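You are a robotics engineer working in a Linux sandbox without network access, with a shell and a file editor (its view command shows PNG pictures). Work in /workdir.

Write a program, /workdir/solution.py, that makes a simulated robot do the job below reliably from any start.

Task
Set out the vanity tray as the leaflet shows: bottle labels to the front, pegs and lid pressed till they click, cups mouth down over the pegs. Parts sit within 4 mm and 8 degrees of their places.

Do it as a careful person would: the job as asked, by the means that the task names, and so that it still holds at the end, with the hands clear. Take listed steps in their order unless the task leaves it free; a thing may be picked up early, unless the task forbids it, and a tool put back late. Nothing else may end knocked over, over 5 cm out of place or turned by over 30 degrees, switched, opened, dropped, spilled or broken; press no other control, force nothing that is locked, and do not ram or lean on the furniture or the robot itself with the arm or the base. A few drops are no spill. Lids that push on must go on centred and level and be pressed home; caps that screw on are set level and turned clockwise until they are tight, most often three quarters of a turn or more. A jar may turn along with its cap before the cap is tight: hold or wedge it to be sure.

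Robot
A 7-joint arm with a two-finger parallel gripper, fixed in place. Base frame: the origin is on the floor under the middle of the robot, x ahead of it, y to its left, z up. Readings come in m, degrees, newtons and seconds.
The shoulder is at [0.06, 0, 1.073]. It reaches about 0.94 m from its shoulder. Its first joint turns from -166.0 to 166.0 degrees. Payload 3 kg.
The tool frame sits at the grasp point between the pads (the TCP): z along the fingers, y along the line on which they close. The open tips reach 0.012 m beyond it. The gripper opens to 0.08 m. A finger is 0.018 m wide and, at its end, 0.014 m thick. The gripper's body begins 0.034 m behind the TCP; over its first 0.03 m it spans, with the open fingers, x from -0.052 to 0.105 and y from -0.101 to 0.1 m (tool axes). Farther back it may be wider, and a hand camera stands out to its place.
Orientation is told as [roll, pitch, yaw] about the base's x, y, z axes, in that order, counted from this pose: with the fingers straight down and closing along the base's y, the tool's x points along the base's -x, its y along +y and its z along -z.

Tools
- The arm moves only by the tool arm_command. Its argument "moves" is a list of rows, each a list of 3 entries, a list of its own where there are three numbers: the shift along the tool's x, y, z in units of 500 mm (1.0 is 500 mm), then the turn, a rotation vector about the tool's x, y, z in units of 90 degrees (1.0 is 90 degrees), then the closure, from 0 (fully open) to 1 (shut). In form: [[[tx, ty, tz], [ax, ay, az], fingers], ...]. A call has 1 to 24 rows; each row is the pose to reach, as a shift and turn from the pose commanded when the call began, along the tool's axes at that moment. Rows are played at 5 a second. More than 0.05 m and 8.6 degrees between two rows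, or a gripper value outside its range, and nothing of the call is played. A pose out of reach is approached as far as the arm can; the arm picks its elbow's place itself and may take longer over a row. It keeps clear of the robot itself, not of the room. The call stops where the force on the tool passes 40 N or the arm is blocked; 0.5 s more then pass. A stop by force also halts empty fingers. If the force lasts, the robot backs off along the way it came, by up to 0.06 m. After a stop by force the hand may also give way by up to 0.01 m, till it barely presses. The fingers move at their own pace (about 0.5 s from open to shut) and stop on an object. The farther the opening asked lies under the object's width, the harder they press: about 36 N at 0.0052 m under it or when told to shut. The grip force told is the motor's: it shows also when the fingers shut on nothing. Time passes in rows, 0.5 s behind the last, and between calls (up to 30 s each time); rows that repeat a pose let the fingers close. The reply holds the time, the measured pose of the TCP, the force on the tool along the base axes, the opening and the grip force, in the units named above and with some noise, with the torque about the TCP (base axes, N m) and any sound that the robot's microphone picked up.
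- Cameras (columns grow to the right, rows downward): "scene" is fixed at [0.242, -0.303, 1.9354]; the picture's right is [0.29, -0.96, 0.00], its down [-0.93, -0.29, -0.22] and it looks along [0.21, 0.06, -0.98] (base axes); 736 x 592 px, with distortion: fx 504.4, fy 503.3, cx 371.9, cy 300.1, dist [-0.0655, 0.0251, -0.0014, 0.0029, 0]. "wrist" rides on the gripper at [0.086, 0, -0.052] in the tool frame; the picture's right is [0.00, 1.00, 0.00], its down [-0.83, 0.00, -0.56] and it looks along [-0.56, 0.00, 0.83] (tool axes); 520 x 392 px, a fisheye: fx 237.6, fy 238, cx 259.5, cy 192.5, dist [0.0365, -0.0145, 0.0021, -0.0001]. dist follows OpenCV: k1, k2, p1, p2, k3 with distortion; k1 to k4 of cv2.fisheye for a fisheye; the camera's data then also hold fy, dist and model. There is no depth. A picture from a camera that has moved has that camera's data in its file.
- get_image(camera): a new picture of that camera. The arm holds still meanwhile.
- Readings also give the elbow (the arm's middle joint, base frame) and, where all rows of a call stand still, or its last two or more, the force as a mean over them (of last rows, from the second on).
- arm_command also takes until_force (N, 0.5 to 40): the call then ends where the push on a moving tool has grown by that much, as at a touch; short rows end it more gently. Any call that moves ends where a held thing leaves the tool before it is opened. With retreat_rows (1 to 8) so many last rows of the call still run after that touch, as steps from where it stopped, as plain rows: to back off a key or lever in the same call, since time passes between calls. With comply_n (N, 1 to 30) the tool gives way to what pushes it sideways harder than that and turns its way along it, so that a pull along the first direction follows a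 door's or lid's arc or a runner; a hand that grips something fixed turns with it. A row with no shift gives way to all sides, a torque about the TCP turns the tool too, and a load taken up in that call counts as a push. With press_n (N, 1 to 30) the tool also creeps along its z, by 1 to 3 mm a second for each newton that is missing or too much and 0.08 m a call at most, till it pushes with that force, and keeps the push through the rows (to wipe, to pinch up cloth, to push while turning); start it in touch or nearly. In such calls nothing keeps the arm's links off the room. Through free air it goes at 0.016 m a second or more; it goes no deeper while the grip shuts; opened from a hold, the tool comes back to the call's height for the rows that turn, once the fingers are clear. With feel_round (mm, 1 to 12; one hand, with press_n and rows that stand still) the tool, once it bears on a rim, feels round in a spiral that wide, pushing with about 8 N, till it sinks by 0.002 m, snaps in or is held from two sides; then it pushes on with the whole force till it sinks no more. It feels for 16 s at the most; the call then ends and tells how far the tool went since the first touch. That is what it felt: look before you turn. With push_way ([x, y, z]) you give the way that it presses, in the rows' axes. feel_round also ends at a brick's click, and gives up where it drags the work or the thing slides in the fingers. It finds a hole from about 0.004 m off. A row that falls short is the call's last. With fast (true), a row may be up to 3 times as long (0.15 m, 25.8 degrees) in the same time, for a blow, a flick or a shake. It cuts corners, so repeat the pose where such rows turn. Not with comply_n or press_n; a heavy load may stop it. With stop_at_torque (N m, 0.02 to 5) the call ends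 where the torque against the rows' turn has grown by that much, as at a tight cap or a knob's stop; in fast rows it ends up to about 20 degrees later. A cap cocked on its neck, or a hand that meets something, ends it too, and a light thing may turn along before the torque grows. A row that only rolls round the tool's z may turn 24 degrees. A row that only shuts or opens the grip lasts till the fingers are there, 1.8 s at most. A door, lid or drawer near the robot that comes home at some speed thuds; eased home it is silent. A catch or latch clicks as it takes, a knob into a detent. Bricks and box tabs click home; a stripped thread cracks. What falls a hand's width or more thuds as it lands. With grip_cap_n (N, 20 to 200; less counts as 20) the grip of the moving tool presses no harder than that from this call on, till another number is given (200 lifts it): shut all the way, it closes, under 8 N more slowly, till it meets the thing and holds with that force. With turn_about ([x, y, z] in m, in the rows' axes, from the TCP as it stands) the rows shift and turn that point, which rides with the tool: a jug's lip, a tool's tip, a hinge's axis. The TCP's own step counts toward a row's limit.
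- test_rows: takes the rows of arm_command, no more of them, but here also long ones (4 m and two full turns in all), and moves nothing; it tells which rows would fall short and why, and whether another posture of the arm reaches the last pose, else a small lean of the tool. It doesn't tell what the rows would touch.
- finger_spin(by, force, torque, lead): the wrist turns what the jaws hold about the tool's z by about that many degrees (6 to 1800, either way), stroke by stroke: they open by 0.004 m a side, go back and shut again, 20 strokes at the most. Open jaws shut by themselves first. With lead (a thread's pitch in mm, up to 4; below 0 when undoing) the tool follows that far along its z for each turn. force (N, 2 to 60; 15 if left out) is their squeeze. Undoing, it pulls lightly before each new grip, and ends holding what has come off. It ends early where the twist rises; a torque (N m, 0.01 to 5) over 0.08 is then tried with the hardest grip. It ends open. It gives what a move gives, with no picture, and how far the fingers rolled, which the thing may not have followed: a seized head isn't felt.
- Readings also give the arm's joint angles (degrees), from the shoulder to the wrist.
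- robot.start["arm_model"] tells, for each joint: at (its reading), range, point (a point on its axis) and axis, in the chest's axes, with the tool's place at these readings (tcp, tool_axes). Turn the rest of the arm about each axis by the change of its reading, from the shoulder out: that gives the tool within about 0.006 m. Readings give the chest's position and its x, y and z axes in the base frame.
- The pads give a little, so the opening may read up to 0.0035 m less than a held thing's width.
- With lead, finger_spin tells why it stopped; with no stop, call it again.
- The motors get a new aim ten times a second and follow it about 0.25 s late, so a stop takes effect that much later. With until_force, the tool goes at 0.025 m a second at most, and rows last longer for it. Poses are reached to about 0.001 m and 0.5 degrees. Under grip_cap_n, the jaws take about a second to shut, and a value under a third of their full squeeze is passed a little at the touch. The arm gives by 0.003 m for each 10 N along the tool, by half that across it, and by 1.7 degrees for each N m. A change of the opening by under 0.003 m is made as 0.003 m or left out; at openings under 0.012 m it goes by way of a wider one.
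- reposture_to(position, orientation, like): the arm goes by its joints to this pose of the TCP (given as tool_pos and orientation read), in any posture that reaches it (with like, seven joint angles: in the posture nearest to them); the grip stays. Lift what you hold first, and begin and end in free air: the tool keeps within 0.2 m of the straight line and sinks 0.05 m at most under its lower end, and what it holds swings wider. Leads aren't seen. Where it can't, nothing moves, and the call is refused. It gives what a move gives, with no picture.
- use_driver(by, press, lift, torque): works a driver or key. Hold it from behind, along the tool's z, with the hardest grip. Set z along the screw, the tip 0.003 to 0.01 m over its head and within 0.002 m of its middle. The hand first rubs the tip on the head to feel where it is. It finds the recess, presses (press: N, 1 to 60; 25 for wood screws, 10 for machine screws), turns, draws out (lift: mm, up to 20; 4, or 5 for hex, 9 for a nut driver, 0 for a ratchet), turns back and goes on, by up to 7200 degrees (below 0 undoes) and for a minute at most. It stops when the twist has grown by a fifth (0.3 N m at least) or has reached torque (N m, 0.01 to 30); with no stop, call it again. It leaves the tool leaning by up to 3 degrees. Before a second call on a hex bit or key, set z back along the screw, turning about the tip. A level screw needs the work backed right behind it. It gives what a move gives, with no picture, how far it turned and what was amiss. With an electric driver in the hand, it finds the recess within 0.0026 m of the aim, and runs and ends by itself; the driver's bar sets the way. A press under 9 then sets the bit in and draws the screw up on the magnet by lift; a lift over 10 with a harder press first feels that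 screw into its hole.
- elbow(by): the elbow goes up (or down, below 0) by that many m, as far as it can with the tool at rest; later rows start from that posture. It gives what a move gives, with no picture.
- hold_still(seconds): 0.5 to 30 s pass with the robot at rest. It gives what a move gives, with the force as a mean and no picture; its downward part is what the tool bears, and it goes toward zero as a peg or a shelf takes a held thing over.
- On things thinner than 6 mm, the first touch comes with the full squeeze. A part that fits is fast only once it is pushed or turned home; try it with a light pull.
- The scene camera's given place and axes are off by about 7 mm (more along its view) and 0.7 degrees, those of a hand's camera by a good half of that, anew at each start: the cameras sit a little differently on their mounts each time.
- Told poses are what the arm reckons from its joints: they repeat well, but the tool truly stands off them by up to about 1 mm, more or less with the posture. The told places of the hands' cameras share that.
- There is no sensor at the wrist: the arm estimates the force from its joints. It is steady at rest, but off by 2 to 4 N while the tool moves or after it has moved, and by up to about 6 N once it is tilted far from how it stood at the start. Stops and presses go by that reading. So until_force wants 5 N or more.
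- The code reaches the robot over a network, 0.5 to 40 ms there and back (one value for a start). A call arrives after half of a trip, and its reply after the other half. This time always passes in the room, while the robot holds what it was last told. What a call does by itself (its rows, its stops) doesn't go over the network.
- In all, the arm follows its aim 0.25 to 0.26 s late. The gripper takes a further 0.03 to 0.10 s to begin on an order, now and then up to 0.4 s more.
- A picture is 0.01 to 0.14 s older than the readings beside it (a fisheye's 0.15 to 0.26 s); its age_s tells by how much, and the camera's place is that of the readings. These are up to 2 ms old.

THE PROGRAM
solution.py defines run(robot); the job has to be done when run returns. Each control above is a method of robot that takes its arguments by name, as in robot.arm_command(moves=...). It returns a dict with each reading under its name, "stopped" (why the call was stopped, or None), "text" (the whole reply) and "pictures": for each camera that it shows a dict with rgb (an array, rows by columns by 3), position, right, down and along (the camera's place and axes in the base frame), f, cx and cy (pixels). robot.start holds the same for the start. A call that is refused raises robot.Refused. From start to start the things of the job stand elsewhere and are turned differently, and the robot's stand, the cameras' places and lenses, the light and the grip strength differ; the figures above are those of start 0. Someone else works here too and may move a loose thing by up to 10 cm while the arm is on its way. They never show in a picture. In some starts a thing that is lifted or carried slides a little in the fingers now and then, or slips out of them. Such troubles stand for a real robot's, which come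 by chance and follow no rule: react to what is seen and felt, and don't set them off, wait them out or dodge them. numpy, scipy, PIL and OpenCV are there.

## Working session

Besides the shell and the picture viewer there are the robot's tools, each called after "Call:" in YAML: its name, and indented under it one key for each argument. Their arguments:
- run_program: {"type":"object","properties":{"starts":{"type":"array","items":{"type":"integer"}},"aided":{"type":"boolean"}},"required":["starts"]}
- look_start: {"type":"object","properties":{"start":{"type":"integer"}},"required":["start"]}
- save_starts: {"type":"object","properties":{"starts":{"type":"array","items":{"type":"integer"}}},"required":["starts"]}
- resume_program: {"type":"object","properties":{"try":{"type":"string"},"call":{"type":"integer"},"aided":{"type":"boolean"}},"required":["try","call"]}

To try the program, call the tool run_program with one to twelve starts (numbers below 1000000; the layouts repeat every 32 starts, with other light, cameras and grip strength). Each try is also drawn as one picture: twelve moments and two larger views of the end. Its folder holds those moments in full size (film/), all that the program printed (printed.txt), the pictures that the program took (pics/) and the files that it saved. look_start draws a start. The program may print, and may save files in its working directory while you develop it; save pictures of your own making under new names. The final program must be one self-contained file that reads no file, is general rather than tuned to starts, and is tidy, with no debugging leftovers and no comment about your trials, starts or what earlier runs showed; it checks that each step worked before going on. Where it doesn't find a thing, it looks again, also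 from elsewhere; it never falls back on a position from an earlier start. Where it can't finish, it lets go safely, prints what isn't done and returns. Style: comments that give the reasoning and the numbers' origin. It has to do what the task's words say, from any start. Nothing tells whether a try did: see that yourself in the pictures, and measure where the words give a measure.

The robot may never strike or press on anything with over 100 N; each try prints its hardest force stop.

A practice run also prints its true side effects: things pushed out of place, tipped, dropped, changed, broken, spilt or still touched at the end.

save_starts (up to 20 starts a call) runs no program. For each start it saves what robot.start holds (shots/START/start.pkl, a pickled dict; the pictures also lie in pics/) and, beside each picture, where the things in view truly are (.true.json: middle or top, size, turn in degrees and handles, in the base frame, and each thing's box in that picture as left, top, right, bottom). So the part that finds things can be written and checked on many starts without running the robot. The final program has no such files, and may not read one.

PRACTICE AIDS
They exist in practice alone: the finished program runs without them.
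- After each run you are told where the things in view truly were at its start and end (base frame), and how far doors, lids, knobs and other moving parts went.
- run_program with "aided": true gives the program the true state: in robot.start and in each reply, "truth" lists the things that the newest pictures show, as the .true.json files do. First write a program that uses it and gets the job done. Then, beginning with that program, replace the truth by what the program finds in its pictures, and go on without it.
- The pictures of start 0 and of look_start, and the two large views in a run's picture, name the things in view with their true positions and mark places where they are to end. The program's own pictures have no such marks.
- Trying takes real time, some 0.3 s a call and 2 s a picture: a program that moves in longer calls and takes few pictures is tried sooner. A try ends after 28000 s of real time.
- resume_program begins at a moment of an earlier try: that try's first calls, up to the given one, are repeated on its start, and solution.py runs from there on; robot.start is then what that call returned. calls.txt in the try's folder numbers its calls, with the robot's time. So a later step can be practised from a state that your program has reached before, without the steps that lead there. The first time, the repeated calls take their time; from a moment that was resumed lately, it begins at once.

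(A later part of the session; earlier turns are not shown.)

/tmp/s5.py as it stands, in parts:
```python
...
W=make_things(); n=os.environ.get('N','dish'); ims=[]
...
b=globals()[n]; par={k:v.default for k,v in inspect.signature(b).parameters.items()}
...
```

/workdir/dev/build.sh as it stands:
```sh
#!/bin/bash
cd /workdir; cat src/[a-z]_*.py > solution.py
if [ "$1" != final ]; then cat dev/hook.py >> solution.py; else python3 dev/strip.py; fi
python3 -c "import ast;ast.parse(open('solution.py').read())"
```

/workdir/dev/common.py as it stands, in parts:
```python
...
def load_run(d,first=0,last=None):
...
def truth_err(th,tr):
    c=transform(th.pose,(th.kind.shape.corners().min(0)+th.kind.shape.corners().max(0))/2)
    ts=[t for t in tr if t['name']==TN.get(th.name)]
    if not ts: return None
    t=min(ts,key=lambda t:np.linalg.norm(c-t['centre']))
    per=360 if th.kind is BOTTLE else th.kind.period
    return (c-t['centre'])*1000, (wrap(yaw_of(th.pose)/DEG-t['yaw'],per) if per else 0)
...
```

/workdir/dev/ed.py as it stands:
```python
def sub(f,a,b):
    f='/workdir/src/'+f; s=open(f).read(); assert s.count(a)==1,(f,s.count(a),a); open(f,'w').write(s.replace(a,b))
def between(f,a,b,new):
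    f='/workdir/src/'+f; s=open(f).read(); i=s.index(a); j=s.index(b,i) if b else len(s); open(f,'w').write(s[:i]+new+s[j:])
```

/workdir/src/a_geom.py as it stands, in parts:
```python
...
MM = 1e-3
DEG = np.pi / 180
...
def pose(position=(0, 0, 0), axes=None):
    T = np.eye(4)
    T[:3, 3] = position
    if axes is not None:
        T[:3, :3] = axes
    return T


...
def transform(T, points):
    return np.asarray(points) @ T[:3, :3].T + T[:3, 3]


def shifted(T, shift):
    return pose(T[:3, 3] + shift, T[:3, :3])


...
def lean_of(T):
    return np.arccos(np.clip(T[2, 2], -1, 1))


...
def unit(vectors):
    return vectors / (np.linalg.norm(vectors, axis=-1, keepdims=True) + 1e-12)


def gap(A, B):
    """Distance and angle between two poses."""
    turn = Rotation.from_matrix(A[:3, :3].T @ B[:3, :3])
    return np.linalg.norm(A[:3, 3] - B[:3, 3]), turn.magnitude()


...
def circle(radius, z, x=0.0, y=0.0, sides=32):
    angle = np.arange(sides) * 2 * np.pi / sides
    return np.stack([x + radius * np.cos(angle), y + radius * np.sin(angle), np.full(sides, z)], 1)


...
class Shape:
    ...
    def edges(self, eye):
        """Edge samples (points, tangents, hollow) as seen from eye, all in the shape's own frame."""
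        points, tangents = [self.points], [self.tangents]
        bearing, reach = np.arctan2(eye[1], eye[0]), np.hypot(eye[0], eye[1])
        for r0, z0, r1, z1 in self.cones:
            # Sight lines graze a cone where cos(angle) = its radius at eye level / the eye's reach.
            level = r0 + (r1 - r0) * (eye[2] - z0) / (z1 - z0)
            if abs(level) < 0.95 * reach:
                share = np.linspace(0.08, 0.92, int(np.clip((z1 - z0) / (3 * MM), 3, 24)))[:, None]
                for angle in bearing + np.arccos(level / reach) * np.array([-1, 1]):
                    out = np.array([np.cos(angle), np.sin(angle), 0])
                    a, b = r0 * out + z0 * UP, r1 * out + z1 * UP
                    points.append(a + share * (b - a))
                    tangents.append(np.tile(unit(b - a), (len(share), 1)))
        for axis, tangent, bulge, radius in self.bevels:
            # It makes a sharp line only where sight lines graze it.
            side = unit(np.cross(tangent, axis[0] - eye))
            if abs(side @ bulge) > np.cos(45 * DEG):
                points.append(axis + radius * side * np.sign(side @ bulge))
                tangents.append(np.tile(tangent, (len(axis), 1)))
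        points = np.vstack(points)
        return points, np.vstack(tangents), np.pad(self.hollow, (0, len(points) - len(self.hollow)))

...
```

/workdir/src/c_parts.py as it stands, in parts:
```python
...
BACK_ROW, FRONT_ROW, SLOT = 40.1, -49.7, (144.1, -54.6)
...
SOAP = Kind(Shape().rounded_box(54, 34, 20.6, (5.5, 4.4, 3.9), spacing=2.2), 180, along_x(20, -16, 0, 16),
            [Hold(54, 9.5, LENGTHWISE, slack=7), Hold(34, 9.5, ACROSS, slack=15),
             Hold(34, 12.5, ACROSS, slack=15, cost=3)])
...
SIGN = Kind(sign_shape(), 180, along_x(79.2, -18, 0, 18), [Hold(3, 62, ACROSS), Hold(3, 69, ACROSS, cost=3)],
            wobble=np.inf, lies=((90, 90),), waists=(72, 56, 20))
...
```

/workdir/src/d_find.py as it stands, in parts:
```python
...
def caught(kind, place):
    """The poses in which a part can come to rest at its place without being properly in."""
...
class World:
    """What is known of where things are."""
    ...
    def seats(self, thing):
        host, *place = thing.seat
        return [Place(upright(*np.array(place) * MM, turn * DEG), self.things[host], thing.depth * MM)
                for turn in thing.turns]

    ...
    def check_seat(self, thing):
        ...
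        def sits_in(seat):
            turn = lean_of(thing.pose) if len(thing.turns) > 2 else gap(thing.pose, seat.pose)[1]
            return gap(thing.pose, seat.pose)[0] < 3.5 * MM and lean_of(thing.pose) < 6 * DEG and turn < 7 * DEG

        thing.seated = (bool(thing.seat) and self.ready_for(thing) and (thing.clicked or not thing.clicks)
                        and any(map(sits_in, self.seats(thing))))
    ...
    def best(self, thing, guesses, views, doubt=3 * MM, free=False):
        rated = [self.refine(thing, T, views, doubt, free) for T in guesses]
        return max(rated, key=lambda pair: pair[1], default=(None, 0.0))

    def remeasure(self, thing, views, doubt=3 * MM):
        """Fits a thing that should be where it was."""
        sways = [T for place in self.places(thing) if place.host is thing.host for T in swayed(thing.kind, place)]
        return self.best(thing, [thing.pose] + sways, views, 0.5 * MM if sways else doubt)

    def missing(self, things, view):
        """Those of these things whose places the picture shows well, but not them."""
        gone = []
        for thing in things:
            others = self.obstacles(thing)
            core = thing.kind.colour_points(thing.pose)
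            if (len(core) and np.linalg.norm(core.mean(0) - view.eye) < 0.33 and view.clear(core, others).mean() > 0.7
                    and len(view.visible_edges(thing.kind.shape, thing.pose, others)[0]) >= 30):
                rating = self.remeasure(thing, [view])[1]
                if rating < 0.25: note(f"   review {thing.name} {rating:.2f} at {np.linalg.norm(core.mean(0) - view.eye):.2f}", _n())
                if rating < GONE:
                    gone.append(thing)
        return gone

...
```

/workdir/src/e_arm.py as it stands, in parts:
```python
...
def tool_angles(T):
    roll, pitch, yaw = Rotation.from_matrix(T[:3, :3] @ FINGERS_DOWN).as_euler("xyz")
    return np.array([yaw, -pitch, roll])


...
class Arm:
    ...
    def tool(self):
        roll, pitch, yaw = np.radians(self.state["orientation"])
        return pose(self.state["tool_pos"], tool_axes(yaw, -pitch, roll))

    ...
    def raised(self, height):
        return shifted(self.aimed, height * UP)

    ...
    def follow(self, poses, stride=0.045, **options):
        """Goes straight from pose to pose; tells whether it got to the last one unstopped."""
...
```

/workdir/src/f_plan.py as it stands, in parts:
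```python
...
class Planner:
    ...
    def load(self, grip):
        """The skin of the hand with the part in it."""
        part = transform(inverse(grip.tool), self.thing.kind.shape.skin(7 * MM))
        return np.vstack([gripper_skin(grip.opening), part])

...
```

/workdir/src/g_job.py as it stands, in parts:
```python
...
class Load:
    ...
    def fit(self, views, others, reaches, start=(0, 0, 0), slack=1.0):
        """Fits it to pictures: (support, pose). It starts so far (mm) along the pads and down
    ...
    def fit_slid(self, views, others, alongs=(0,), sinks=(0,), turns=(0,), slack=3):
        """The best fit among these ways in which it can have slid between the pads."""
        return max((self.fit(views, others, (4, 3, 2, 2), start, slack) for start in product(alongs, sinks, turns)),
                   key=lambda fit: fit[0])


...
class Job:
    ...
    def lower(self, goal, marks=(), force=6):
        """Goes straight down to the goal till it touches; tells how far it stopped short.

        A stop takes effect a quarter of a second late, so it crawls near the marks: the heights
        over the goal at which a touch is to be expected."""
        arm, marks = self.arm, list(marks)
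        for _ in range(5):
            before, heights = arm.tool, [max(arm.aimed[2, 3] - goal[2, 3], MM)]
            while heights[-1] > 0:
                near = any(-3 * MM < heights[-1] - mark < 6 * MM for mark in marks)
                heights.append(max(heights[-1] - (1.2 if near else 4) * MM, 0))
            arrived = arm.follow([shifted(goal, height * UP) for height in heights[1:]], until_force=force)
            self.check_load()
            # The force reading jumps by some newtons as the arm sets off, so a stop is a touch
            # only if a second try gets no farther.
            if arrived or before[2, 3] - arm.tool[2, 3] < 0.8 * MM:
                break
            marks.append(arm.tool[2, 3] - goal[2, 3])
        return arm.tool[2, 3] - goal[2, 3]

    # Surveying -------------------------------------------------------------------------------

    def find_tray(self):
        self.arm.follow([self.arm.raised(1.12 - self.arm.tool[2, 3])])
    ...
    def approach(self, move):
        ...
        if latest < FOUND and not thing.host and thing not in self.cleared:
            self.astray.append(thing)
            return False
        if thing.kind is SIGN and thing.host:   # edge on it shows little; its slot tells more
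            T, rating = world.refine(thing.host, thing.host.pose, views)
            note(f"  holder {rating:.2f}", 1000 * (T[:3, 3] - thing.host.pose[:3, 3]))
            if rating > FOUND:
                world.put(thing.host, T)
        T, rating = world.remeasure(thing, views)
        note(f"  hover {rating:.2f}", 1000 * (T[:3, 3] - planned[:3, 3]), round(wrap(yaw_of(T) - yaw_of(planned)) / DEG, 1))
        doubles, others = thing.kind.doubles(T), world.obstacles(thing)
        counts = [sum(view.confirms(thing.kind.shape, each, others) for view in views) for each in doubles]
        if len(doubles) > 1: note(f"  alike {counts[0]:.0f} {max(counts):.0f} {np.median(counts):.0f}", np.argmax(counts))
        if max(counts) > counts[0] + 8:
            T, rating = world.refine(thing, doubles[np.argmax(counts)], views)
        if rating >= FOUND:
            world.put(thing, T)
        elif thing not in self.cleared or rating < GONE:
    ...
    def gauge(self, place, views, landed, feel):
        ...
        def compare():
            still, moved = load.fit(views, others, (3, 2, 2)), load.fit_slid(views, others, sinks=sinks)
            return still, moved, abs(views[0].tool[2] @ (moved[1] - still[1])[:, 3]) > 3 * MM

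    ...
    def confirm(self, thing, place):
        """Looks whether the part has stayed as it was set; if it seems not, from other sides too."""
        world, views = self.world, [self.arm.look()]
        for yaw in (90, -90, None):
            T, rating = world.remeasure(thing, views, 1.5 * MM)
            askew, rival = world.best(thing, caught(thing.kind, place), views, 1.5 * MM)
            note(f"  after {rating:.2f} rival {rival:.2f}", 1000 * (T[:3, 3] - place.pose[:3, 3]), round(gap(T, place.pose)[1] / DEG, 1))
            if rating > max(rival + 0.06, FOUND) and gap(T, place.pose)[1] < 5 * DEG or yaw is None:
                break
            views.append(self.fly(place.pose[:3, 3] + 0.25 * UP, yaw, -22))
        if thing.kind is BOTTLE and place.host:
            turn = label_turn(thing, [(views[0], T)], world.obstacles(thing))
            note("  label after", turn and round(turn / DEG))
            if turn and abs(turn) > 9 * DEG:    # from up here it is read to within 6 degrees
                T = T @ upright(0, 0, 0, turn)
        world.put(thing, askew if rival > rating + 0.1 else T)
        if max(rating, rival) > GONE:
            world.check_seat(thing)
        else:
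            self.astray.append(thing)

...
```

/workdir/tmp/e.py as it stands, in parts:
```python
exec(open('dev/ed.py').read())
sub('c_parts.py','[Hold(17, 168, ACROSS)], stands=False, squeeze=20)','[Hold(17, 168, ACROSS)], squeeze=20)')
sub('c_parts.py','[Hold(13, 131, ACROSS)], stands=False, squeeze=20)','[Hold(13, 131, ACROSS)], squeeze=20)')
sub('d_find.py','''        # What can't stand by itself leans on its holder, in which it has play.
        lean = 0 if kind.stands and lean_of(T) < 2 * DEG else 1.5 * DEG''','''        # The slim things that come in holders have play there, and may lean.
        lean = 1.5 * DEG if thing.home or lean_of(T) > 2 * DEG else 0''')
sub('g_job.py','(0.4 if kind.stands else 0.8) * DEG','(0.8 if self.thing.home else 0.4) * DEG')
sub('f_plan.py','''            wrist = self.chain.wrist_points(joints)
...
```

```bash
cd /workdir; python3 - <<'E'
exec(open('dev/ed.py').read())
sub('a_geom.py','''            # It makes a sharp line only where sight lines graze it.
            side = unit(np.cross(tangent, axis[0] - eye))
            if abs(side @ bulge) > np.cos(45 * DEG):
                points.append(axis + radius * side * np.sign(side @ bulge))
''','''            # Unless it is a narrow one, it makes a sharp line only where sight lines graze it.
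            side = unit(np.cross(tangent, axis[0] - eye))
            grazed = abs(side @ bulge) > np.cos(45 * DEG)
            if grazed or radius < 2 * MM:
                points.append(axis + radius * (side * np.sign(side @ bulge) if grazed else bulge))
''')
sub('d_find.py','''    def missing(self, things, view):''','''    def pinpoint(self, thing, views):
        """Fits a thing that may be some millimetres off. One wide search can take an edge for the
        next, so narrow ones start from all round as well."""
        T, rating = self.remeasure(thing, views)
        if thing.kind is SIGN:
            return T, rating
        guesses = [thing.pose] + [shifted(thing.pose, way) for way in circle(3 * MM, 0, sides=6)]
        other, rival = self.best(thing, guesses, views, 1.5 * MM)
        return (other, rival) if rival > rating + 0.05 else (T, rating)

    def missing(self, things, view):''')
sub('g_job.py','''        T, rating = world.remeasure(thing, views)
        note(f"  hover''','''        T, rating = world.pinpoint(thing, views)
        note(f"  hover''')
sub('g_job.py','''            T, rating = world.remeasure(thing, views, 1.5 * MM)
''','''            T, rating = world.pinpoint(thing, views) if thing.kind is SOAP else world.remeasure(thing, views, 1.5 * MM)
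''')
sub('g_job.py','''            marks.append(arm.tool[2, 3] - goal[2, 3])
        return arm.tool[2, 3] - goal[2, 3]
''','''            marks.append(arm.tool[2, 3] - goal[2, 3])
        short = arm.tool[2, 3] - goal[2, 3]
        if arrived and short > MM:      # it bears too lightly for a stop, but would jolt as the fingers open
            arm.follow([arm.raised(short)])
        return short
''')
sub('g_job.py','''            still, moved = load.fit(views, others, (3, 2, 2)), load.fit_slid(views, others, sinks=sinks)
''','''            still = load.fit(views, others, (3, 2, 2))
            moved = load.fit_slid(views, others, (0, -5, 5) if landed else (0,), sinks)
''')
sub('d_find.py','''            return gap(thing.pose, seat.pose)[0] < 3.5 * MM and lean_of(thing.pose) < 6 * DEG and turn < 7 * DEG

''','''            return gap(thing.pose, seat.pose)[0] < room and lean_of(thing.pose) < 6 * DEG and turn < 7 * DEG

        room = 2.6 * MM if thing.kind is SOAP else 3.5 * MM     # only the soap's seat lets it stray too far
''')
E
cat > /tmp/t22.py <<'E'
exec(open('/workdir/dev/common.py').read())
np.set_printoptions(precision=1,suppress=True)
note=lambda *w:None
R=[]
for d in sys.argv[2:]:
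    L,V=load_run(d); W=World(); W.counter=L['counter']
    # hover pairs: the two views before each first holding view
    for i,v in enumerate(V):
        n=v.meta['holding']
        if not n or V[i-1].meta['holding'] or n in ('sign','lid') or 'peg' in n: continue
        vs=[u for u in V[i-2:i] if not u.meta['holding'] and v.meta['call']-u.meta['call']<12]; th=W.things[n]
        for k,t in W.things.items(): t.pose=vs[-1].meta['poses'][k]
        if th.pose is None or lean_of(th.pose)>0.1: continue
        tr=[t for u in vs for t in u.meta['truth'] or [] if 'centre' in t]
        start=th.pose; a=W.remeasure(th,vs); b=W.pinpoint(th,vs); E=[]
        for T,_ in (a,b):
            th.pose=T; E.append(truth_err(th,tr))
        if E[0] is None: continue
        R.append((n,a[1],np.linalg.norm(E[0][0][:2]),b[1],np.linalg.norm(E[1][0][:2])))
        if a[1]!=b[1] or R[-1][4]>2.5: print(d[5:],n,'%.2f %.1f -> %.2f %.1f'%R[-1][1:],flush=True)
    idx=[i for i,v in enumerate(V) if v.meta['holding']=='soap']
    if idx:
        v=V[idx[-1]+1]; th=W.things['soap']
        for k,t in W.things.items(): t.pose=v.meta['poses'][k]
        seat=min(W.seats(th),key=lambda p:gap(p.pose,th.pose)[1]); T,r=W.pinpoint(th,[v]); A,q=W.best(th,caught(SOAP,seat),[v],1.5*MM)
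        tr={t['name']:t for t in v.meta['truth'] or [] if 'centre' in t}; Rr=seat.pose[:3,:3].T
        print('   SOAP',d[5:],'%.2f rival %.2f'%(r,q),Rr@(T-seat.pose)[:3,3]*1000,'true',Rr@(np.array(tr['lavender soap']['centre'])-tr['china soap dish']['centre'])*1000 if 'china soap dish' in tr else None,flush=True)
pickle.dump(R,open(sys.argv[1],'wb'))
E
(timeout 550 python3 /tmp/t22.py /tmp/r1.pkl runs/039_* > /tmp/o1.txt 2>&1 &) ; time timeout 550 python3 /tmp/t22.py /tmp/r2.pkl runs/040_* > /tmp/o2.txt 2>&1; sleep 15; cat /tmp/o1.txt /tmp/o2.txt | sort; python3 - <<'E'
import pickle,numpy as np
R=pickle.load(open('/tmp/r1.pkl','rb'))+pickle.load(open('/tmp/r2.pkl','rb'))
for n in sorted({r[0] for r in R}):
    Q=np.array([r[1:] for r in R if r[0]==n]); print(n,len(Q),Q.mean(0).round(2),Q[:,[1,3]].max(0).round(1))
E
```

```text
   SOAP 039_start132 0.52 rival 0.29 [ 0.6  0.5 -0.2] true [ 0.   1.4 13. ]
   SOAP 039_start133 0.61 rival 0.35 [-0.5  0.1 -0.1] true [-1.4 -0.  13. ]
   SOAP 039_start134 0.44 rival 0.26 [ 0.2 -0.  -0.4] true [ 0.  0. 13.]
   SOAP 039_start135 0.67 rival 0.34 [-0.   0.9 -0. ] true [ 0.  0. 13.]
   SOAP 039_start136 0.18 rival 0.61 [-1.  -1.2  0.1] true [-0.7  2.1 13. ]
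   SOAP 039_start137 0.52 rival 0.30 [ 0.1  0.  -0.2] true [ 0.   1.4 13. ]
   SOAP 039_start140 0.58 rival 0.29 [-0.1  1.6 -0.2] true [-0.   1.4 13. ]
   SOAP 039_start141 0.60 rival 0.24 [-0.1  2.6 -0.1] true [ 0.7  3.5 13. ]
   SOAP 039_start145 0.40 rival 0.20 [-0.2  2.1 -0.3] true [-0.  2. 13.]
   SOAP 039_start146 0.67 rival 0.46 [0.1 1.7 0.3] true [ 0.7  2.1 13. ]
   SOAP 039_start148 0.65 rival 0.37 [ 0.4  1.5 -0.2] true [ 0.   1.4 13. ]
   SOAP 039_start149 0.63 rival 0.31 [-0.3 -0.6 -0. ] true [ 0.  0. 13.]
   SOAP 040_start160 0.69 rival 0.36 [-0.2  0.2 -0.2] true [ 0.  0. 13.]
   SOAP 040_start161 0.65 rival 0.45 [-0.2  0.6 -0.3] true [ 0.  0. 13.]
   SOAP 040_start162 0.52 rival 0.30 [-0.6 -0.2 -0.1] true [ 0.  0. 13.]
   SOAP 040_start163 0.75 rival 0.40 [-0.2  0.4 -0.3] true [-1.  1. 13.]
   SOAP 040_start166 0.55 rival 0.27 [-0.1  0.1 -0.2] true [ 0.7  0.7 13. ]
   SOAP 040_start168 0.48 rival 0.21 [ 0.3 -0.3  0.2] true [ 0.  0. 13.]
   SOAP 040_start169 0.75 rival 0.38 [-0.1 -0.3 -0.2] true [ 0.  0. 13.]
   SOAP 040_start170 0.59 rival 0.33 [-0.  -0.9 -0.3] true [-0.  -1.4 13. ]
   SOAP 040_start171 0.38 rival 0.25 [-3.   0.1 -0. ] true [-4.2  0.  13. ]
   SOAP 040_start172 0.55 rival 0.12 [ 0.2  3.7 -0.5] true [ 1.4  2.8 13. ]
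   SOAP 040_start174 0.61 rival 0.35 [-0.1  0.1  0.2] true [ 0.7  0.7 13. ]
   SOAP 040_start175 0.64 rival 0.26 [-0.7  0.5 -0.3] true [ 0.  0. 13.]
039_start132 soap 0.61 1.9 -> 0.72 1.2
039_start133 dispenser 0.31 2.1 -> 0.39 2.7
039_start134 comb 0.65 1.0 -> 0.89 1.3
039_start134 soap 0.53 0.8 -> 0.60 0.9
039_start135 comb 0.54 3.1 -> 0.54 3.1
039_start135 comb 0.83 2.7 -> 0.83 2.7
039_start135 pink carton 0.72 3.1 -> 0.72 3.1
039_start135 yellow carton 0.67 2.6 -> 0.67 2.6
039_start136 conditioner 0.73 3.0 -> 0.73 3.0
039_start136 dispenser 0.46 0.5 -> 0.53 0.9
039_start137 comb 0.47 1.4 -> 0.74 3.7
039_start140 comb 0.73 2.6 -> 0.73 2.6
039_start141 pink carton 0.42 3.1 -> 0.42 3.1
039_start145 teal kit 0.89 2.8 -> 0.89 2.8
039_start148 comb 0.57 1.1 -> 0.80 1.5
039_start148 yellow carton 0.39 3.0 -> 0.39 3.0
039_start148 yellow carton 0.87 0.9 -> 0.92 0.4
039_start149 pink carton 0.36 2.3 -> 0.42 2.2
040_start163 body lotion 0.53 0.9 -> 0.59 0.5
040_start168 conditioner 0.51 2.0 -> 0.57 0.9
040_start168 dish 0.43 6.7 -> 0.43 6.7
040_start168 dish 0.43 6.7 -> 0.61 0.9
040_start168 dish 0.44 6.9 -> 0.62 0.9
040_start168 pink carton 0.79 2.5 -> 0.79 2.5
040_start169 right cup 0.60 1.3 -> 0.66 1.3
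040_start170 comb 0.54 1.0 -> 0.59 3.4
040_start171 soap 0.51 1.7 -> 0.60 1.5
040_start172 caddy 0.46 0.8 -> 0.51 1.8
040_start172 teal kit 0.69 0.1 -> 0.75 1.3
040_start175 yellow carton 0.78 2.7 -> 0.78 2.7
body lotion 27 [0.66 1.14 0.67 1.13] [2. 2.]
caddy 28 [0.63 0.96 0.63 1.  ] [2.2 2.2]
comb 25 [0.7  1.15 0.73 1.37] [3.1 3.7]
conditioner 27 [0.66 0.95 0.67 0.91] [3. 3.]
dish 31 [0.63 1.4  0.64 1.02] [6.9 6.7]
dispenser 24 [0.48 1.01 0.48 1.05] [2.1 2.7]
jar 8 [0.47 0.87 0.47 0.87] [1.8 1.8]
left cup 24 [0.59 0.84 0.59 0.84] [1.9 1.9]
orange kit 27 [0.83 1.32 0.83 1.32] [2.3 2.3]
pink carton 31 [0.71 1.49 0.71 1.49] [3.1 3.1]
right cup 24 [0.62 1.03 0.62 1.03] [2. 2.]
shampoo 25 [0.61 0.85 0.61 0.85] [2.3 2.3]
shower gel 26 [0.54 1.02 0.54 1.02] [2.2 2.2]
soap 35 [0.7  0.97 0.71 0.94] [1.9 1.8]
teal kit 26 [0.85 1.32 0.85 1.37] [2.8 2.8]
yellow carton 25 [0.77 1.49 0.77 1.47] [3. 3.]
real	1m21.167s
user	1m16.715s
sys	0m2.145s
```

```bash
cd /workdir; for d in runs/040_*; do c=$(awk '/^teal kit/{p=1} /^dispenser/{p=0} p' $d/notes.txt | grep -c lowered); [ $c -gt 3 ] && { echo $d; awk '/^teal kit/{p=1} /^dispenser/{p=0} p' $d/notes.txt | cut -c1-140; }; done; for d in runs/040_*; do c=$(awk '/^sign/{p=1} p' $d/notes.txt | grep -c "^sign"); c2=$(awk '/^sign/{p=1} p' $d/notes.txt | grep -c "lowered"); echo $d $c $c2; done
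```

```text
runs/040_start169
teal kit seat cost 0.0 w 17 [45.  0.] call 304
  latest 0.87
  hover 0.89 [ 1.1 -0.6 -0.1] -0.6
  closed w16.5 f17.4 s0.87 r0.98 [-0.6  0.2 -0.4]
   STOPPED stopped in row 12: the held thing left the tool; the commanded pose is call 313
TROUBLE the teal kit slipped out of the fingers 313
   relocate teal kit there 0.12
   search teal kit 0.00 1 0.51
   search teal kit 0.03 2 0.73
   search teal kit 0.06 6 0.31
   search teal kit 0.09 72 0.43
   search free 0.50
   relocate teal kit 0.73 [-24.2  77.5   8.5] 90
   relocate teal kit there 0.04
   search teal kit 0.00 1 0.10
   search teal kit 0.03 2 0.68
   search teal kit 0.06 6 0.20
   search teal kit 0.09 72 0.63
   search free 0.40
   relocate teal kit 0.68 [-24.6  77.9   8.5] 90
   TRUTH teal kit [0.5, 0.549, 0.748] tilt 90 yaw -115.0 [0.74, 0.757] err [-0.6  0.1 -0.4] lean 90
teal kit ASIDE cost 6.0 w 26.0 [154.  -0.] call 326
  latest 0.77
  hover 0.63 [-0.6  0.3  0. ] -0.0
  closed w25.1 f20.3 s1.00 r1.00 [-1.4  0.1 -0.4]
  gauge 1.00 [-1.  -0.1  0.6] slid 1.00 [-1.  -0.1  0.6] 344
  refit 1.00 turned 1.00 [-1.  -0.1  0.6] 0
  lowered [0. 0.] [ 0.5  0.4 -0.5] of 0 [-0.1, -1.5, 3.9] 347
  after 0.87 rival 0.00 [1.1 0.4 0. ] 0.2
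teal kit seat cost 4.0 w 26.0 [-120.  -44.] call 350
  latest 0.64
  hover 0.66 [-1.6 -2.  -0. ] 0.0
  closed w25.3 f20.0 s0.86 r0.98 [-2.2 -0.8  1.7]
  gauge 0.83 [ 0.2  0.2 -0.3] slid 0.95 [2.4 0.2 2. ] 367
  refit 0.83 turned 0.93 [-2.9  0.2 -0.4] 1
  host tray [0. 0. 0.]
  host caddy [ 0.1 -0.1 -0. ]
  lowered [0. 0.] [-0.1  0.6 59. ] of 57.0 [-2.2, -2.4, 2.0] 370
  gauge 0.93 [ 1.1  0.1 -1.5] slid 1.00 [6.9 0.1 4. ] 375
  refit 0.93 turned 0.97 [ 0.1  0.1 -0.2] 0
  host tray [0. 0. 0.]
  host caddy [ 0.1 -0.1 -0. ]
  lowered [0. 0.] [-0.1 -0.3 59.4] of 57.0 [-1.5, -0.6, 0.7] 378
  lowered [-1. -1.] [-0.2  0.  59.5] of 57.0 [-1.8, -0.9, 1.0] 382
  lowered [1. 1.] [-0.   0.1 59.6] of 57.0 [-0.6, -1.2, 1.5] 386
  gauge 0.95 [ 1.   0.2 -1.2] slid 0.97 [6.9 0.2 4.2] 391
  refit 0.95 turned 0.97 [-0.1  0.2  0.2] 0
  host tray [0. 0. 0.]
  host caddy [ 0.1 -0.1 -0. ]
  lowered [ 1. -1.] [-0.4  0.3 59.7] of 57.0 [-2.1, -1.3, 1.3] 394
  lowered [-1.  1.] [ 0.  -0.5 59.7] of 57.0 [-1.8, -1.1, 1.4] 398
  lowered [-1.9 -1.9] [-0.5 -0.2 59.9] of 57.0 [-1.5, -2.0, 2.5] 402
  lowered [1.9 1.9] [-0.3  0.4 59.7] of 57.0 [-2.3, -1.7, 2.1] 406
  lowered [-0.  -1.4] [ 0.2 -0.1 59.6] of 57.0 [-1.3, -1.6, 1.0] 410
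  lowered [0.  1.4] [ 0.2 -0.3 59.8] of 57.0 [-2.5, -0.7, 1.3] 414
  gauge 0.93 [ 1.5  0.3 -1.7] slid 0.96 [7.6 0.3 3.6] 419
  refit 0.93 turned 0.93 [ 0.4  0.3 -0.2] 0
  host tray [0. 0. 0.]
  host caddy [0. 0. 0.]
  lowered [ 1.4 -0. ] [-0.  -0.1 59.8] of 57.0 [-1.5, -0.6, 0.7] 422
  lowered [-1.4  0. ] [ 0.2  0.1 59.9] of 57.0 [-1.7, -0.3, 1.4] 426
  lowered [ 1.9 -1.9] [-0.   0.2 59.9] of 57.0 [-1.5, -0.3, 1.6] 430
  lowered [-1.9  1.9] [-0.4  0.3 60. ] of 57.0 [-1.2, -0.4, 2.1] 434
  gauge 0.97 [ 0.5  0.3 -0.7] slid 0.97 [ 0.5  0.3 -0.7] 439
  felt 2.8 442
  refit 0.81 turned 0.99 [-2.6  0.3 -1.1] 1
  host tray [0. 0. 0.]
  host caddy [0. 0. 0.]
  lowered [-2.8 -2.8] [-0.  -0.6 59.4] of 57.0 [-3.2, -0.9, 1.4] 446
  lowered [2.8 2.8] [0.3 0.5 2.6] of 57.0 [-1.3, -0.9, 0.8] 450
  after 0.87 rival 0.00 [-0.1  0.3  0.3] 0.7
runs/040_start160 1 1
runs/040_start161 1 4
runs/040_start162 1 1
runs/040_start163 1 1
runs/040_start166 2 2
runs/040_start168 2 2
runs/040_start169 1 4
runs/040_start170 1 1
runs/040_start171 1 1
runs/040_start172 1 2
runs/040_start174 2 2
runs/040_start175 1 1
```

```bash
cd /workdir; python3 - <<'E'
exec(open('dev/ed.py').read())
sub('d_find.py','''        if thing.kind is SIGN:
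            return T, rating
        guesses''','''        if thing.host and thing.kind is not SOAP:       # it has little play there
            return T, rating
        guesses''')
sub('g_job.py','''            T, rating = world.pinpoint(thing, views) if thing.kind is SOAP else world.remeasure(thing, views, 1.5 * MM)
''','''            T, rating = (world.pinpoint(thing, views) if thing.kind is SOAP
                         else world.remeasure(thing, views, 1.5 * MM))
''')
E
cat > /tmp/t23.py <<'E'
exec(open('/workdir/dev/common.py').read())
import re
np.set_printoptions(precision=1,suppress=True)
for d in sys.argv[1:]:
    L=pickle.load(open(d+'/log.pkl','rb')); P=L['pics']; C=L['calls']
    for i,m in enumerate(P):
        if i and P[i-1]['holding']=='sign' and not m['holding']:
            c=m['call']-1-L['base']; tr=[t for t in m['truth'] or [] if t['name']=='welcome sign']
            k=c-1
            while C[k][2]['width']>0.006: k-=1
            R=L['tray'][:3,:3].T
            S=transform(L['tray'],np.array([*SLOT,50])*MM)
            rows=[(len(C[j][1].get('moves',[])),'S' if C[j][2]['stopped'] else '-',(R@(np.array(C[j][2]['tool_pos'])-C[k][2]['tool_pos'])*1000)[1:],(R@C[j][2]['ft_force'])[1:]) for j in range(k-1,k+2)]
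            print(d[5:],'tilt',tr and tr[0]['tilt'],tr and (R@(tr[0]['centre']-S)*1000)[:2],'tooltilt %d'%(tool_angles(m['tool'])[1]/DEG),'toolx %d'%round((R@m['tool'][:3,0])[0]),' '.join('%d%s%s%s'%r for r in rows))
E
python3 /tmp/t23.py runs/039_* runs/040_* runs/035_* runs/034_* | sort -k3 -n
```

```text
034_start64 tilt 0 [-0.4  1.9] tooltilt 24 toolx 1 6-[-0.5  0.1][0.6 3.6] 3-[0. 0.][-1.   7.8] 2-[-0.2  0.1][0.9 0.3]
034_start65 tilt 2 [-0.5  2.7] tooltilt 0 toolx -1 5-[-0.1  2. ][-1.8  0.3] 5-[0. 0.][-2.5  3.1] 2-[ 0.1 -1.8][-0.4 -1.2]
034_start67 tilt 2 [1.9 2.6] tooltilt 24 toolx 1 5S[-0.2  0.1][-0.8  4.2] 3-[0. 0.][-1.3  8.7] 2-[-0.2  0. ][0.2 3.7]
034_start73 tilt 2 [-0.1  2.2] tooltilt 0 toolx -1 5S[-0.4  0.2][-1.2  3. ] 3-[0. 0.][-2.3  6.4] 2-[-0.3  0. ][-0.7  2.3]
034_start74 tilt 2 [0.6 2.9] tooltilt 0 toolx -1 6-[-0.1  1.7][-2.1  1.3] 5-[0. 0.][-2.4  5.3] 2-[ 0.3 -2. ][-0.6  1.9]
034_start75 tilt 2 [-0.3  3.2] tooltilt -8 toolx -1 6-[0.1 0. ][-1.1  3.2] 4S[0. 0.][-0.5  1.3] 2-[0. 0.][0.4 0.1]
034_start78 tilt 2 [1.5 2.9] tooltilt 7 toolx 1 6-[-0.4  2.1][-3.3  0. ] 5-[0. 0.][-3.3  3.5] 2-[-0.1  0. ][-2.2 -0.7]
034_start80 tilt 2 [-0.2  3. ] tooltilt 0 toolx -1 6-[-0.4  0.1][-1.6  4.1] 3-[0. 0.][-3.   5.5] 2-[-0.4 -0.1][-0.5  0.3]
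034_start81 tilt 2 [0.5 2.9] tooltilt -32 toolx -1 6-[0.1 1.9][ 0.8 -0.4] 5-[0. 0.][-0.   3.8] 2-[ 0.1 -2. ][ 0.8 -0.4]
034_start83 tilt 2 [0.4 1.9] tooltilt 0 toolx -1 5S[0.  0.1][-1.1  0.6] 4-[0. 0.][-1.3  4.2] 2-[-0.3  0. ][0.6 0.1]
035_start97 tilt 2 [-0.   2.5] tooltilt 0 toolx -1 6-[-0.1  0.1][-2.4 -0.4] 3S[0. 0.][-2.1 -0.8] 2-[0. 0.][-1.4 -1.2]
039_start132 tilt 2 [0.3 2.2] tooltilt 0 toolx -1 5-[0.3 2.5][-2.1  1.5] 5-[0. 0.][-1.5  5.5] 2-[-0.1  0.1][-0.5  1.3]
039_start134 tilt 2 [-0.8  2.7] tooltilt -16 toolx -1 6-[-0.2  0.2][2.1 1.7] 3-[0. 0.][0.7 3.5] 2-[-0.1  0.1][ 2.8 -1. ]
039_start135 tilt 2 [-0.1  3.6] tooltilt 0 toolx -1 6-[-0.1  0.2][2.4 2.2] 4S[0. 0.][1.8 2.4] 2-[0. 0.][2.4 1.7]
039_start146 tilt 2 [0.7 2.5] tooltilt 0 toolx -1 5-[-0.   2.3][-4.6  1.9] 5-[0. 0.][-4.3  5.1] 2-[-0.3  0. ][-1.6 -0.1]
040_start161 tilt 2 [0.4 3. ] tooltilt 0 toolx -1 6-[-0.4  0.2][-0.1  0.5] 4S[0. 0.][-0.5  0.7] 2-[-0.1  0. ][-0.2  0. ]
040_start175 tilt 2 [-0.7  1.9] tooltilt 0 toolx -1 5-[-0.5  2. ][ 1.4 -0.8] 5-[0. 0.][0.3 3.2] 2-[-0.2  0.1][1.7 0. ]
034_start73 tilt 3 [1.3 2.2] tooltilt 0 toolx -1 6-[-0.3  1.9][-4.4  1.8] 5-[0. 0.][-5.1  6. ] 2-[-0.4  0. ][-1.3  1.8]
034_start79 tilt 3 [-0.1  3.1] tooltilt 0 toolx -1 5S[0. 0.][-0.4  2.2] 3S[0. 0.][ 0.4 -0.2] 2-[-0.1  0. ][ 1.3 -1. ]
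035_start66 tilt 3 [0.9 2.9] tooltilt 7 toolx 1 6-[0.1 1.8][-5.5  0.7] 5-[0. 0.][-5.2  2.9] 2-[-0.1  0. ][-2.5 -1.4]
035_start78 tilt 3 [1.9 3.1] tooltilt 7 toolx 1 6-[-1.3  0.3][-1.4  2.5] 3-[0. 0.][-4.2  6. ] 2-[-0.1  0. ][-2.7 -0.3]
035_start80 tilt 3 [-0.3  2.8] tooltilt 0 toolx -1 6-[-0.1  2.2][-3.9 -0.8] 5-[0. 0.][-3.2  3.5] 2-[-0.1  0. ][-0.3  0.2]
035_start96 tilt 3 [-0.2  2.8] tooltilt 0 toolx -1 6-[-0.2  1.8][-0.6  0.7] 5-[0. 0.][0.4 6.1] 2-[-0.1  0. ][1.4 2. ]
039_start133 tilt 3 [0.9 3.4] tooltilt 0 toolx -1 6-[0.1 1.5][-0.4  0.6] 5-[0. 0.][-0.2  3.9] 2-[-0.2 -2.1][1.1 0.2]
039_start136 tilt 3 [0.2 2.3] tooltilt -1 toolx -1 5S[-0.1  0.1][-0.5  2.3] 3-[0. 0.][-1.2  6. ] 2-[-0.1  0. ][0.1 1.6]
039_start141 tilt 3 [0.4 3.2] tooltilt 0 toolx -1 6-[-0.1  1.9][-4.4  1. ] 5-[0. 0.][-5.1  4.3] 2-[-0.1 -1.8][-3.  1.]
039_start145 tilt 3 [-0.6  2.3] tooltilt 32 toolx 1 5S[-0.2  0.1][1.7 0.3] 3-[0. 0.][1.3 4.3] 2-[-0.2  0.1][ 1.9 -0.6]
039_start148 tilt 3 [0.8 3. ] tooltilt 0 toolx -1 6-[0.1 1.8][-1.3 -1.9] 5-[0. 0.][-0.6  2.4] 2-[ 0.8 -1.8][-0.9  1.6]
040_start162 tilt 3 [-0.1  4.2] tooltilt -8 toolx -1 6-[-0.3  1.5][-3.5  2. ] 5-[0. 0.][-3.7  3.9] 2-[ 0.3 -2.2][-0.4  0.8]
040_start163 tilt 3 [1.4 2.3] tooltilt 24 toolx 1 5S[-0.1  0.1][ 0.1 -0.3] 3-[0. 0.][-0.3  4.4] 2-[-0.1  0.1][ 0.4 -0.6]
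040_start166 tilt 3 [1.5 2.8] tooltilt 0 toolx -1 5S[-0.6  0.2][-1.6  1.4] 3-[0. 0.][-3.   5.6] 2-[-0.2  0.1][0.4 1.1]
040_start168 tilt 3 [-0.1  2.7] tooltilt 0 toolx -1 6-[-0.2  1.9][-2.1 -2. ] 5-[0. 0.][-2.3  3. ] 2-[-0.2  0.1][-0.6 -1.4]
040_start169 tilt 3 [-0.4  2.3] tooltilt 0 toolx -1 6-[-0.7 -0.3][-1.8  0.2] 3S[0. 0.][-2.5  0.4] 2-[0. 0.][-1.7 -0.2]
040_start170 tilt 3 [0.2 3.5] tooltilt 0 toolx -1 6-[-1.5  0.4][-0.8  0.4] 3-[0. 0.][-2.5  4.8] 2-[-0.3  0. ][-0.2  1.6]
040_start171 tilt 3 [1.3 2.6] tooltilt 7 toolx 1 6-[-0.9 -0.2][-1.3  1.1] 3-[0. 0.][-1.3  4.9] 2-[-0.2  0.1][-0.1 -0.4]
040_start174 tilt 3 [0.2 2.9] tooltilt 0 toolx -1 6-[-1.   0.3][-3.2  2.6] 3-[0. 0.][-6.1  6.9] 2-[-0.9  0.3][-3.9 -1.7]
039_start137 tilt 4 [0.4 3.4] tooltilt 0 toolx -1 6-[-0.6  2.1][-2.3  0.1] 5-[0. 0.][-2.5  4.8] 2-[-0.1  0. ][-1.5  0.6]
039_start140 tilt 4 [0.  2.3] tooltilt 0 toolx -1 6-[-0.5  0.1][1.6 2.8] 3-[0. 0.][0.1 4.8] 2-[-0.3  0.1][1.3 0.5]
040_start160 tilt 4 [-0.9  3.6] tooltilt 24 toolx 1 6-[-0.4  2.1][-3.6  2.1] 5-[0. 0.][-4.3  7.1] 2-[-0.2  0. ][-2.4  2.6]
040_start172 tilt 4 [-0.   2.3] tooltilt 0 toolx -1 6-[-0.1  1.8][-2.   0.3] 5-[0. 0.][-2.   4.9] 2-[-0.1  0. ][0.6 0.5]
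039_start149 tilt 5 [-0.3  3.8] tooltilt 0 toolx -1 5S[0.  0.1][0.4 1.7] 3-[0. 0.][-0.2  5.1] 2-[-0.2  0. ][1.1 1.3]
040_start166 tilt 7 [0.8 4.9] tooltilt 15 toolx 1 6-[-0.4  0.1][-0.5  3.5] 3-[0. 0.][-1.1  7.4] 2-[-0.4  0.1][0.6 0.3]
040_start168 tilt 10 [-0.2 -5.8] tooltilt 8 toolx 1 6-[0.2 0. ][-2.6 -1.7] 4S[0. 0.][-2.  -1.5] 2-[ 0.  -0.1][-1.5 -2.3]
040_start174 tilt 10 [ 0.9 -6.3] tooltilt 7 toolx 1 6-[-0.2  1.6][-3.5  0.1] 5-[0. 0.][-2.5  5.3] 2-[-0.2  0. ][-0.9  1. ]
034_start66 tilt 11 [1.8 6.3] tooltilt 7 toolx 1 5S[-0.4  0.1][-2.8 -1.5] 3-[0. 0.][-4.2  2.4] 2-[-0.1  0. ][-1.5 -1.5]
035_start96 tilt 11 [-0.2  7.8] tooltilt 23 toolx 1 5S[-0.3  0.1][-1.2  0.7] 3S[0. 0.][-1.2  2.5] 2-[ 0.  -0.1][0.2 1.2]
039_start133 tilt 11 [0.2 7. ] tooltilt 0 toolx -1 6-[-1.1  0.5][-1.5 -0.2] 3S[0. 0.][-1.6  0.8] 2-[-0.1  0. ][-0.9  0. ]
039_start136 tilt 11 [1.6 6.5] tooltilt 7 toolx 1 6-[-0.5  2.4][-0.1  1.2] 5-[0. 0.][-1.7  5.2] 2-[-0.1  0. ][-0.1  1.3]
039_start140 tilt 11 [0.  6.5] tooltilt 0 toolx -1 6-[-0.1  0.1][1.6 2.6] 4-[0. 0.][1.3 7. ] 2-[-0.3  0.1][ 2.1 -0.9]
039_start140 tilt 11 [0.  6.5] tooltilt 0 toolx -1 6-[-0.7  0.5][1.9 3.1] 4-[0. 0.][1.2 7.3] 2-[-0.1  0.1][ 2.3 -0.1]
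```

```bash
cd /workdir; (timeout 280 python3 /tmp/t15.py new dish runs/040_* > /tmp/o1.txt 2>&1 &); timeout 280 python3 /tmp/t15.py new dish runs/039_* > /tmp/o2.txt 2>&1; sleep 3; cat /tmp/o2.txt /tmp/o1.txt; timeout 200 python3 /tmp/t14.py new runs/040_start16*; dev/build.sh; cp -r src bak/src_041
```

```text
039_start132 w9 closed 0.85/0.84 [ 0.3 -0.1 -0.3] | gauge 0.80 [-0.2 -0.6 -0. ] slid 0.81 [-0.2 -0.6 -0. ] turned 0.71 0 tilt 0 | after 0.55 rival 0.34(5) tilt 0
039_start133 w9 closed 0.75/0.76 [-0.4 -0.3 -0.8] | gauge 0.77 [-0.4 -0.4 -1.2] slid 0.77 [-0.4 -0.4 -1.3] turned 0.54 8 tilt 1 | after 0.47 rival 0.32(10) tilt 0
039_start134 w9 closed 0.59/0.46 [-0.8  0.4 -0.4] | gauge 0.41 [ 4.2 -0.1 -2. ] slid 0.53 [ 2.1 -0.  -1.3] turned 0.43 12 tilt 0
039_start135 w9 closed 0.61/0.59 [-0.6  1.1 -0. ] | gauge 0.72 [ 0.3 -0.1 -0.1] slid 0.72 [ 0.4 -0.2 -0.2] turned 0.51 11 tilt 0 | after 0.57 rival 0.25(10) tilt 0
039_start136 w9 closed 0.55/0.46 [-0.7  0.3 -0.8] | gauge 0.69 [ 0.2  0.1 -0.9] slid 0.70 [ 0.4  0.  -1.1] turned 0.48 6 tilt 1 | after 0.23 rival 0.71(11) tilt 11
039_start137 w9 closed 0.68/0.58 [-0.9  0.2 -0.3] | gauge 0.73 [-0.1  0.1 -0.5] slid 0.73 [-0.   0.1 -0.6] turned 0.48 10 tilt 1 | after 0.46 rival 0.33(9) tilt 0
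039_start140 w9 closed 0.75/0.76 [-0.2  0.2 -0.3] | gauge 0.71 [ 0.3 -0.  -0.9] slid 0.71 [ 0.4 -0.1 -1. ] turned 0.48 9 tilt 0 | after 0.50 rival 0.38(10) tilt 0
039_start141 w9 closed 0.52/0.67 [ 0.2  0.4 -0.6] | gauge 0.76 [-0.7  0.1 -0.8] slid 0.77 [-0.7  0.1 -0.7] turned 0.48 8 tilt 0 | after 0.61 rival 0.44(6) tilt 0
039_start145 w9 closed 0.78/0.62 [-0.8 -0.5 -0.6] | gauge 0.33 [ 1.7  0.6 -4. ] slid 0.81 [ 0.2  0.1 -0.3] turned 0.51 11 tilt 4
039_start146 w9 closed 0.70/0.76 [-1.9 -0.4 -0.3] | gauge 0.75 [-0.3  0.8 -1.1] slid 0.76 [-0.1  0.9 -1.3] turned 0.55 6 tilt 0 | after 0.72 rival 0.35(12) tilt 0
039_start148 w9 closed 0.82/0.82 [-0.2  0.  -0.1] | gauge 0.78 [ 0.2 -0.5  0.1] slid 0.78 [ 0.2 -0.5  0.1] turned 0.62 2 tilt 0 | after 0.59 rival 0.28(7) tilt 0
039_start149 w9 closed 0.76/0.74 [-1.  -0.1 -0.4] | gauge 0.75 [-0.1  0.  -1.5] slid 0.75 [-0.   0.  -1.5] turned 0.45 7 tilt 1 | after 0.56 rival 0.35(9) tilt 0
040_start160 w9 closed 0.70/0.73 [ 0.5  0.5 -2.1] | gauge 0.74 [-0.9 -0.5 -1.6] slid 0.74 [-0.9 -0.5 -1.7] turned 0.48 9 tilt 0 | after 0.46 rival 0.26(9) tilt 0
040_start161 w9 closed 0.79/0.71 [-0.1 -0.  -1. ] | gauge 0.78 [-0.2 -0.5 -0.7] slid 0.78 [-0.2 -0.5 -0.8] turned 0.50 10 tilt 0 | after 0.57 rival 0.33(10) tilt 0
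040_start162 w9 closed 0.79/0.77 [-0.8 -0.5  0.1] | gauge 0.46 [ 5.9 -0.4 -2.5] slid 0.47 [ 6.1 -0.4 -2.6] turned 0.48 12 tilt 0
040_start163 w9 closed 0.79/0.61 [-0.5 -0.2 -0. ] | gauge 0.75 [-0.3  0.2 -0.3] slid 0.75 [-0.3  0.2 -0.3] turned 0.50 8 tilt 0 | after 0.60 rival 0.35(6) tilt 0
040_start166 w9 closed 0.63/0.65 [-0.2  0.3 -0.2] | gauge 0.76 [-0.5  0.2 -0.3] slid 0.75 [-0.5  0.2 -0.3] turned 0.48 9 tilt 0 | after 0.68 rival 0.41(6) tilt 0
040_start168 w9 closed 0.36/0.37 [ 6.5  0.  -1.2] | gauge 0.38 [ 5.6 -0.3 -1.4] slid 0.38 [ 5.5 -0.3 -1.4] turned 0.47 12 tilt 0
040_start169 w9 closed 0.77/0.66 [-1.1 -0.2  0.1] | gauge 0.26 [-1.4  0.5 -2.2] slid 0.76 [-0.8 -0.2 -0.2] turned 0.46 7 tilt 4 | after 0.48 rival 0.26(9) tilt 0
040_start170 w9 closed 0.67/0.68 [-1.  -0.  -0.5] | gauge 0.69 [ 0.2 -0.2 -0.9] slid 0.69 [ 0.3 -0.2 -1. ] turned 0.49 10 tilt 0 | after 0.66 rival 0.44(9) tilt 0
040_start171 w9 closed 0.81/0.79 [-0.2 -0.2 -0.3] | gauge 0.79 [-0.9 -0.4 -0.8] slid 0.79 [-0.8 -0.4 -0.9] turned 0.55 3 tilt 0 | after 0.41 rival 0.26(5) tilt 0
040_start172 w9 closed 0.67/0.59 [-1.2 -0.5 -0.2] | gauge 0.75 [-0.1 -0.1 -0. ] slid 0.74 [-0.1 -0.1 -0.1] turned 0.45 8 tilt 1 | after 0.69 rival 0.44(5) tilt 0
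040_start174 w9 closed 0.67/0.58 [-1.   0.2  0. ] | gauge 0.72 [-0.9 -0.7 -0.6] slid 0.74 [-0.7  0.1 -0.8] turned 0.55 11 tilt 0 | after 0.60 rival 0.46(6) tilt 0
040_start175 w56 closed 0.63/0.55 [-0.3 -0.4 -1. ] | gauge 0.65 [ 0.2 -0.  -1.5] slid 0.64 [ 0.3 -0.  -1.5] turned 0.35 6 tilt 0
040_start160 5s soap 0.83 (next 0.01) err [ 1.1  0.3 -0.1] 0.3 | dish 0.63 (next 0.15) err [ 1.6 -1.   0. ] -0.3
040_start161 5s soap 0.84 (next 0.01) err [-0.6 -0.6 -0.4] 0.3 | dish 0.68 (next 0.25) err [ 0.3 -0.1 -0.7] -0.8
040_start162 4s soap 0.69 (next 0.06) err [ 0.1 -0.4 -0.7] 0.1 | dish 0.61 (next 0.19) err [ 0.6 -0.4 -1. ] -0.0
040_start163 4s soap 0.67 (next 0.01) err [-0.1  0.  -1.3] -0.4 | dish 0.72 (next 0.21) err [ 0.4  0.1 -1.2] 0.5
040_start166 4s soap 0.78 (next 0.01) err [ 0.8  0.3 -0.3] 0.7 | dish 0.63 (next 0.29) err [-0.  -0.2 -1.4] -0.0
040_start168 4s soap 0.71 (next 0.01) err [ 0.8 -0.4 -0.4] 0.5 | dish 0.65 (next 0.24) err [ 1.  -0.8 -1. ] 0.6
040_start169 4s soap 0.80 (next 0.01) err [ 0.2  0.9 -0.9] 0.5 | dish 0.55 (next 0.14) err [-0.2  0.5 -1.7] 0.7
```

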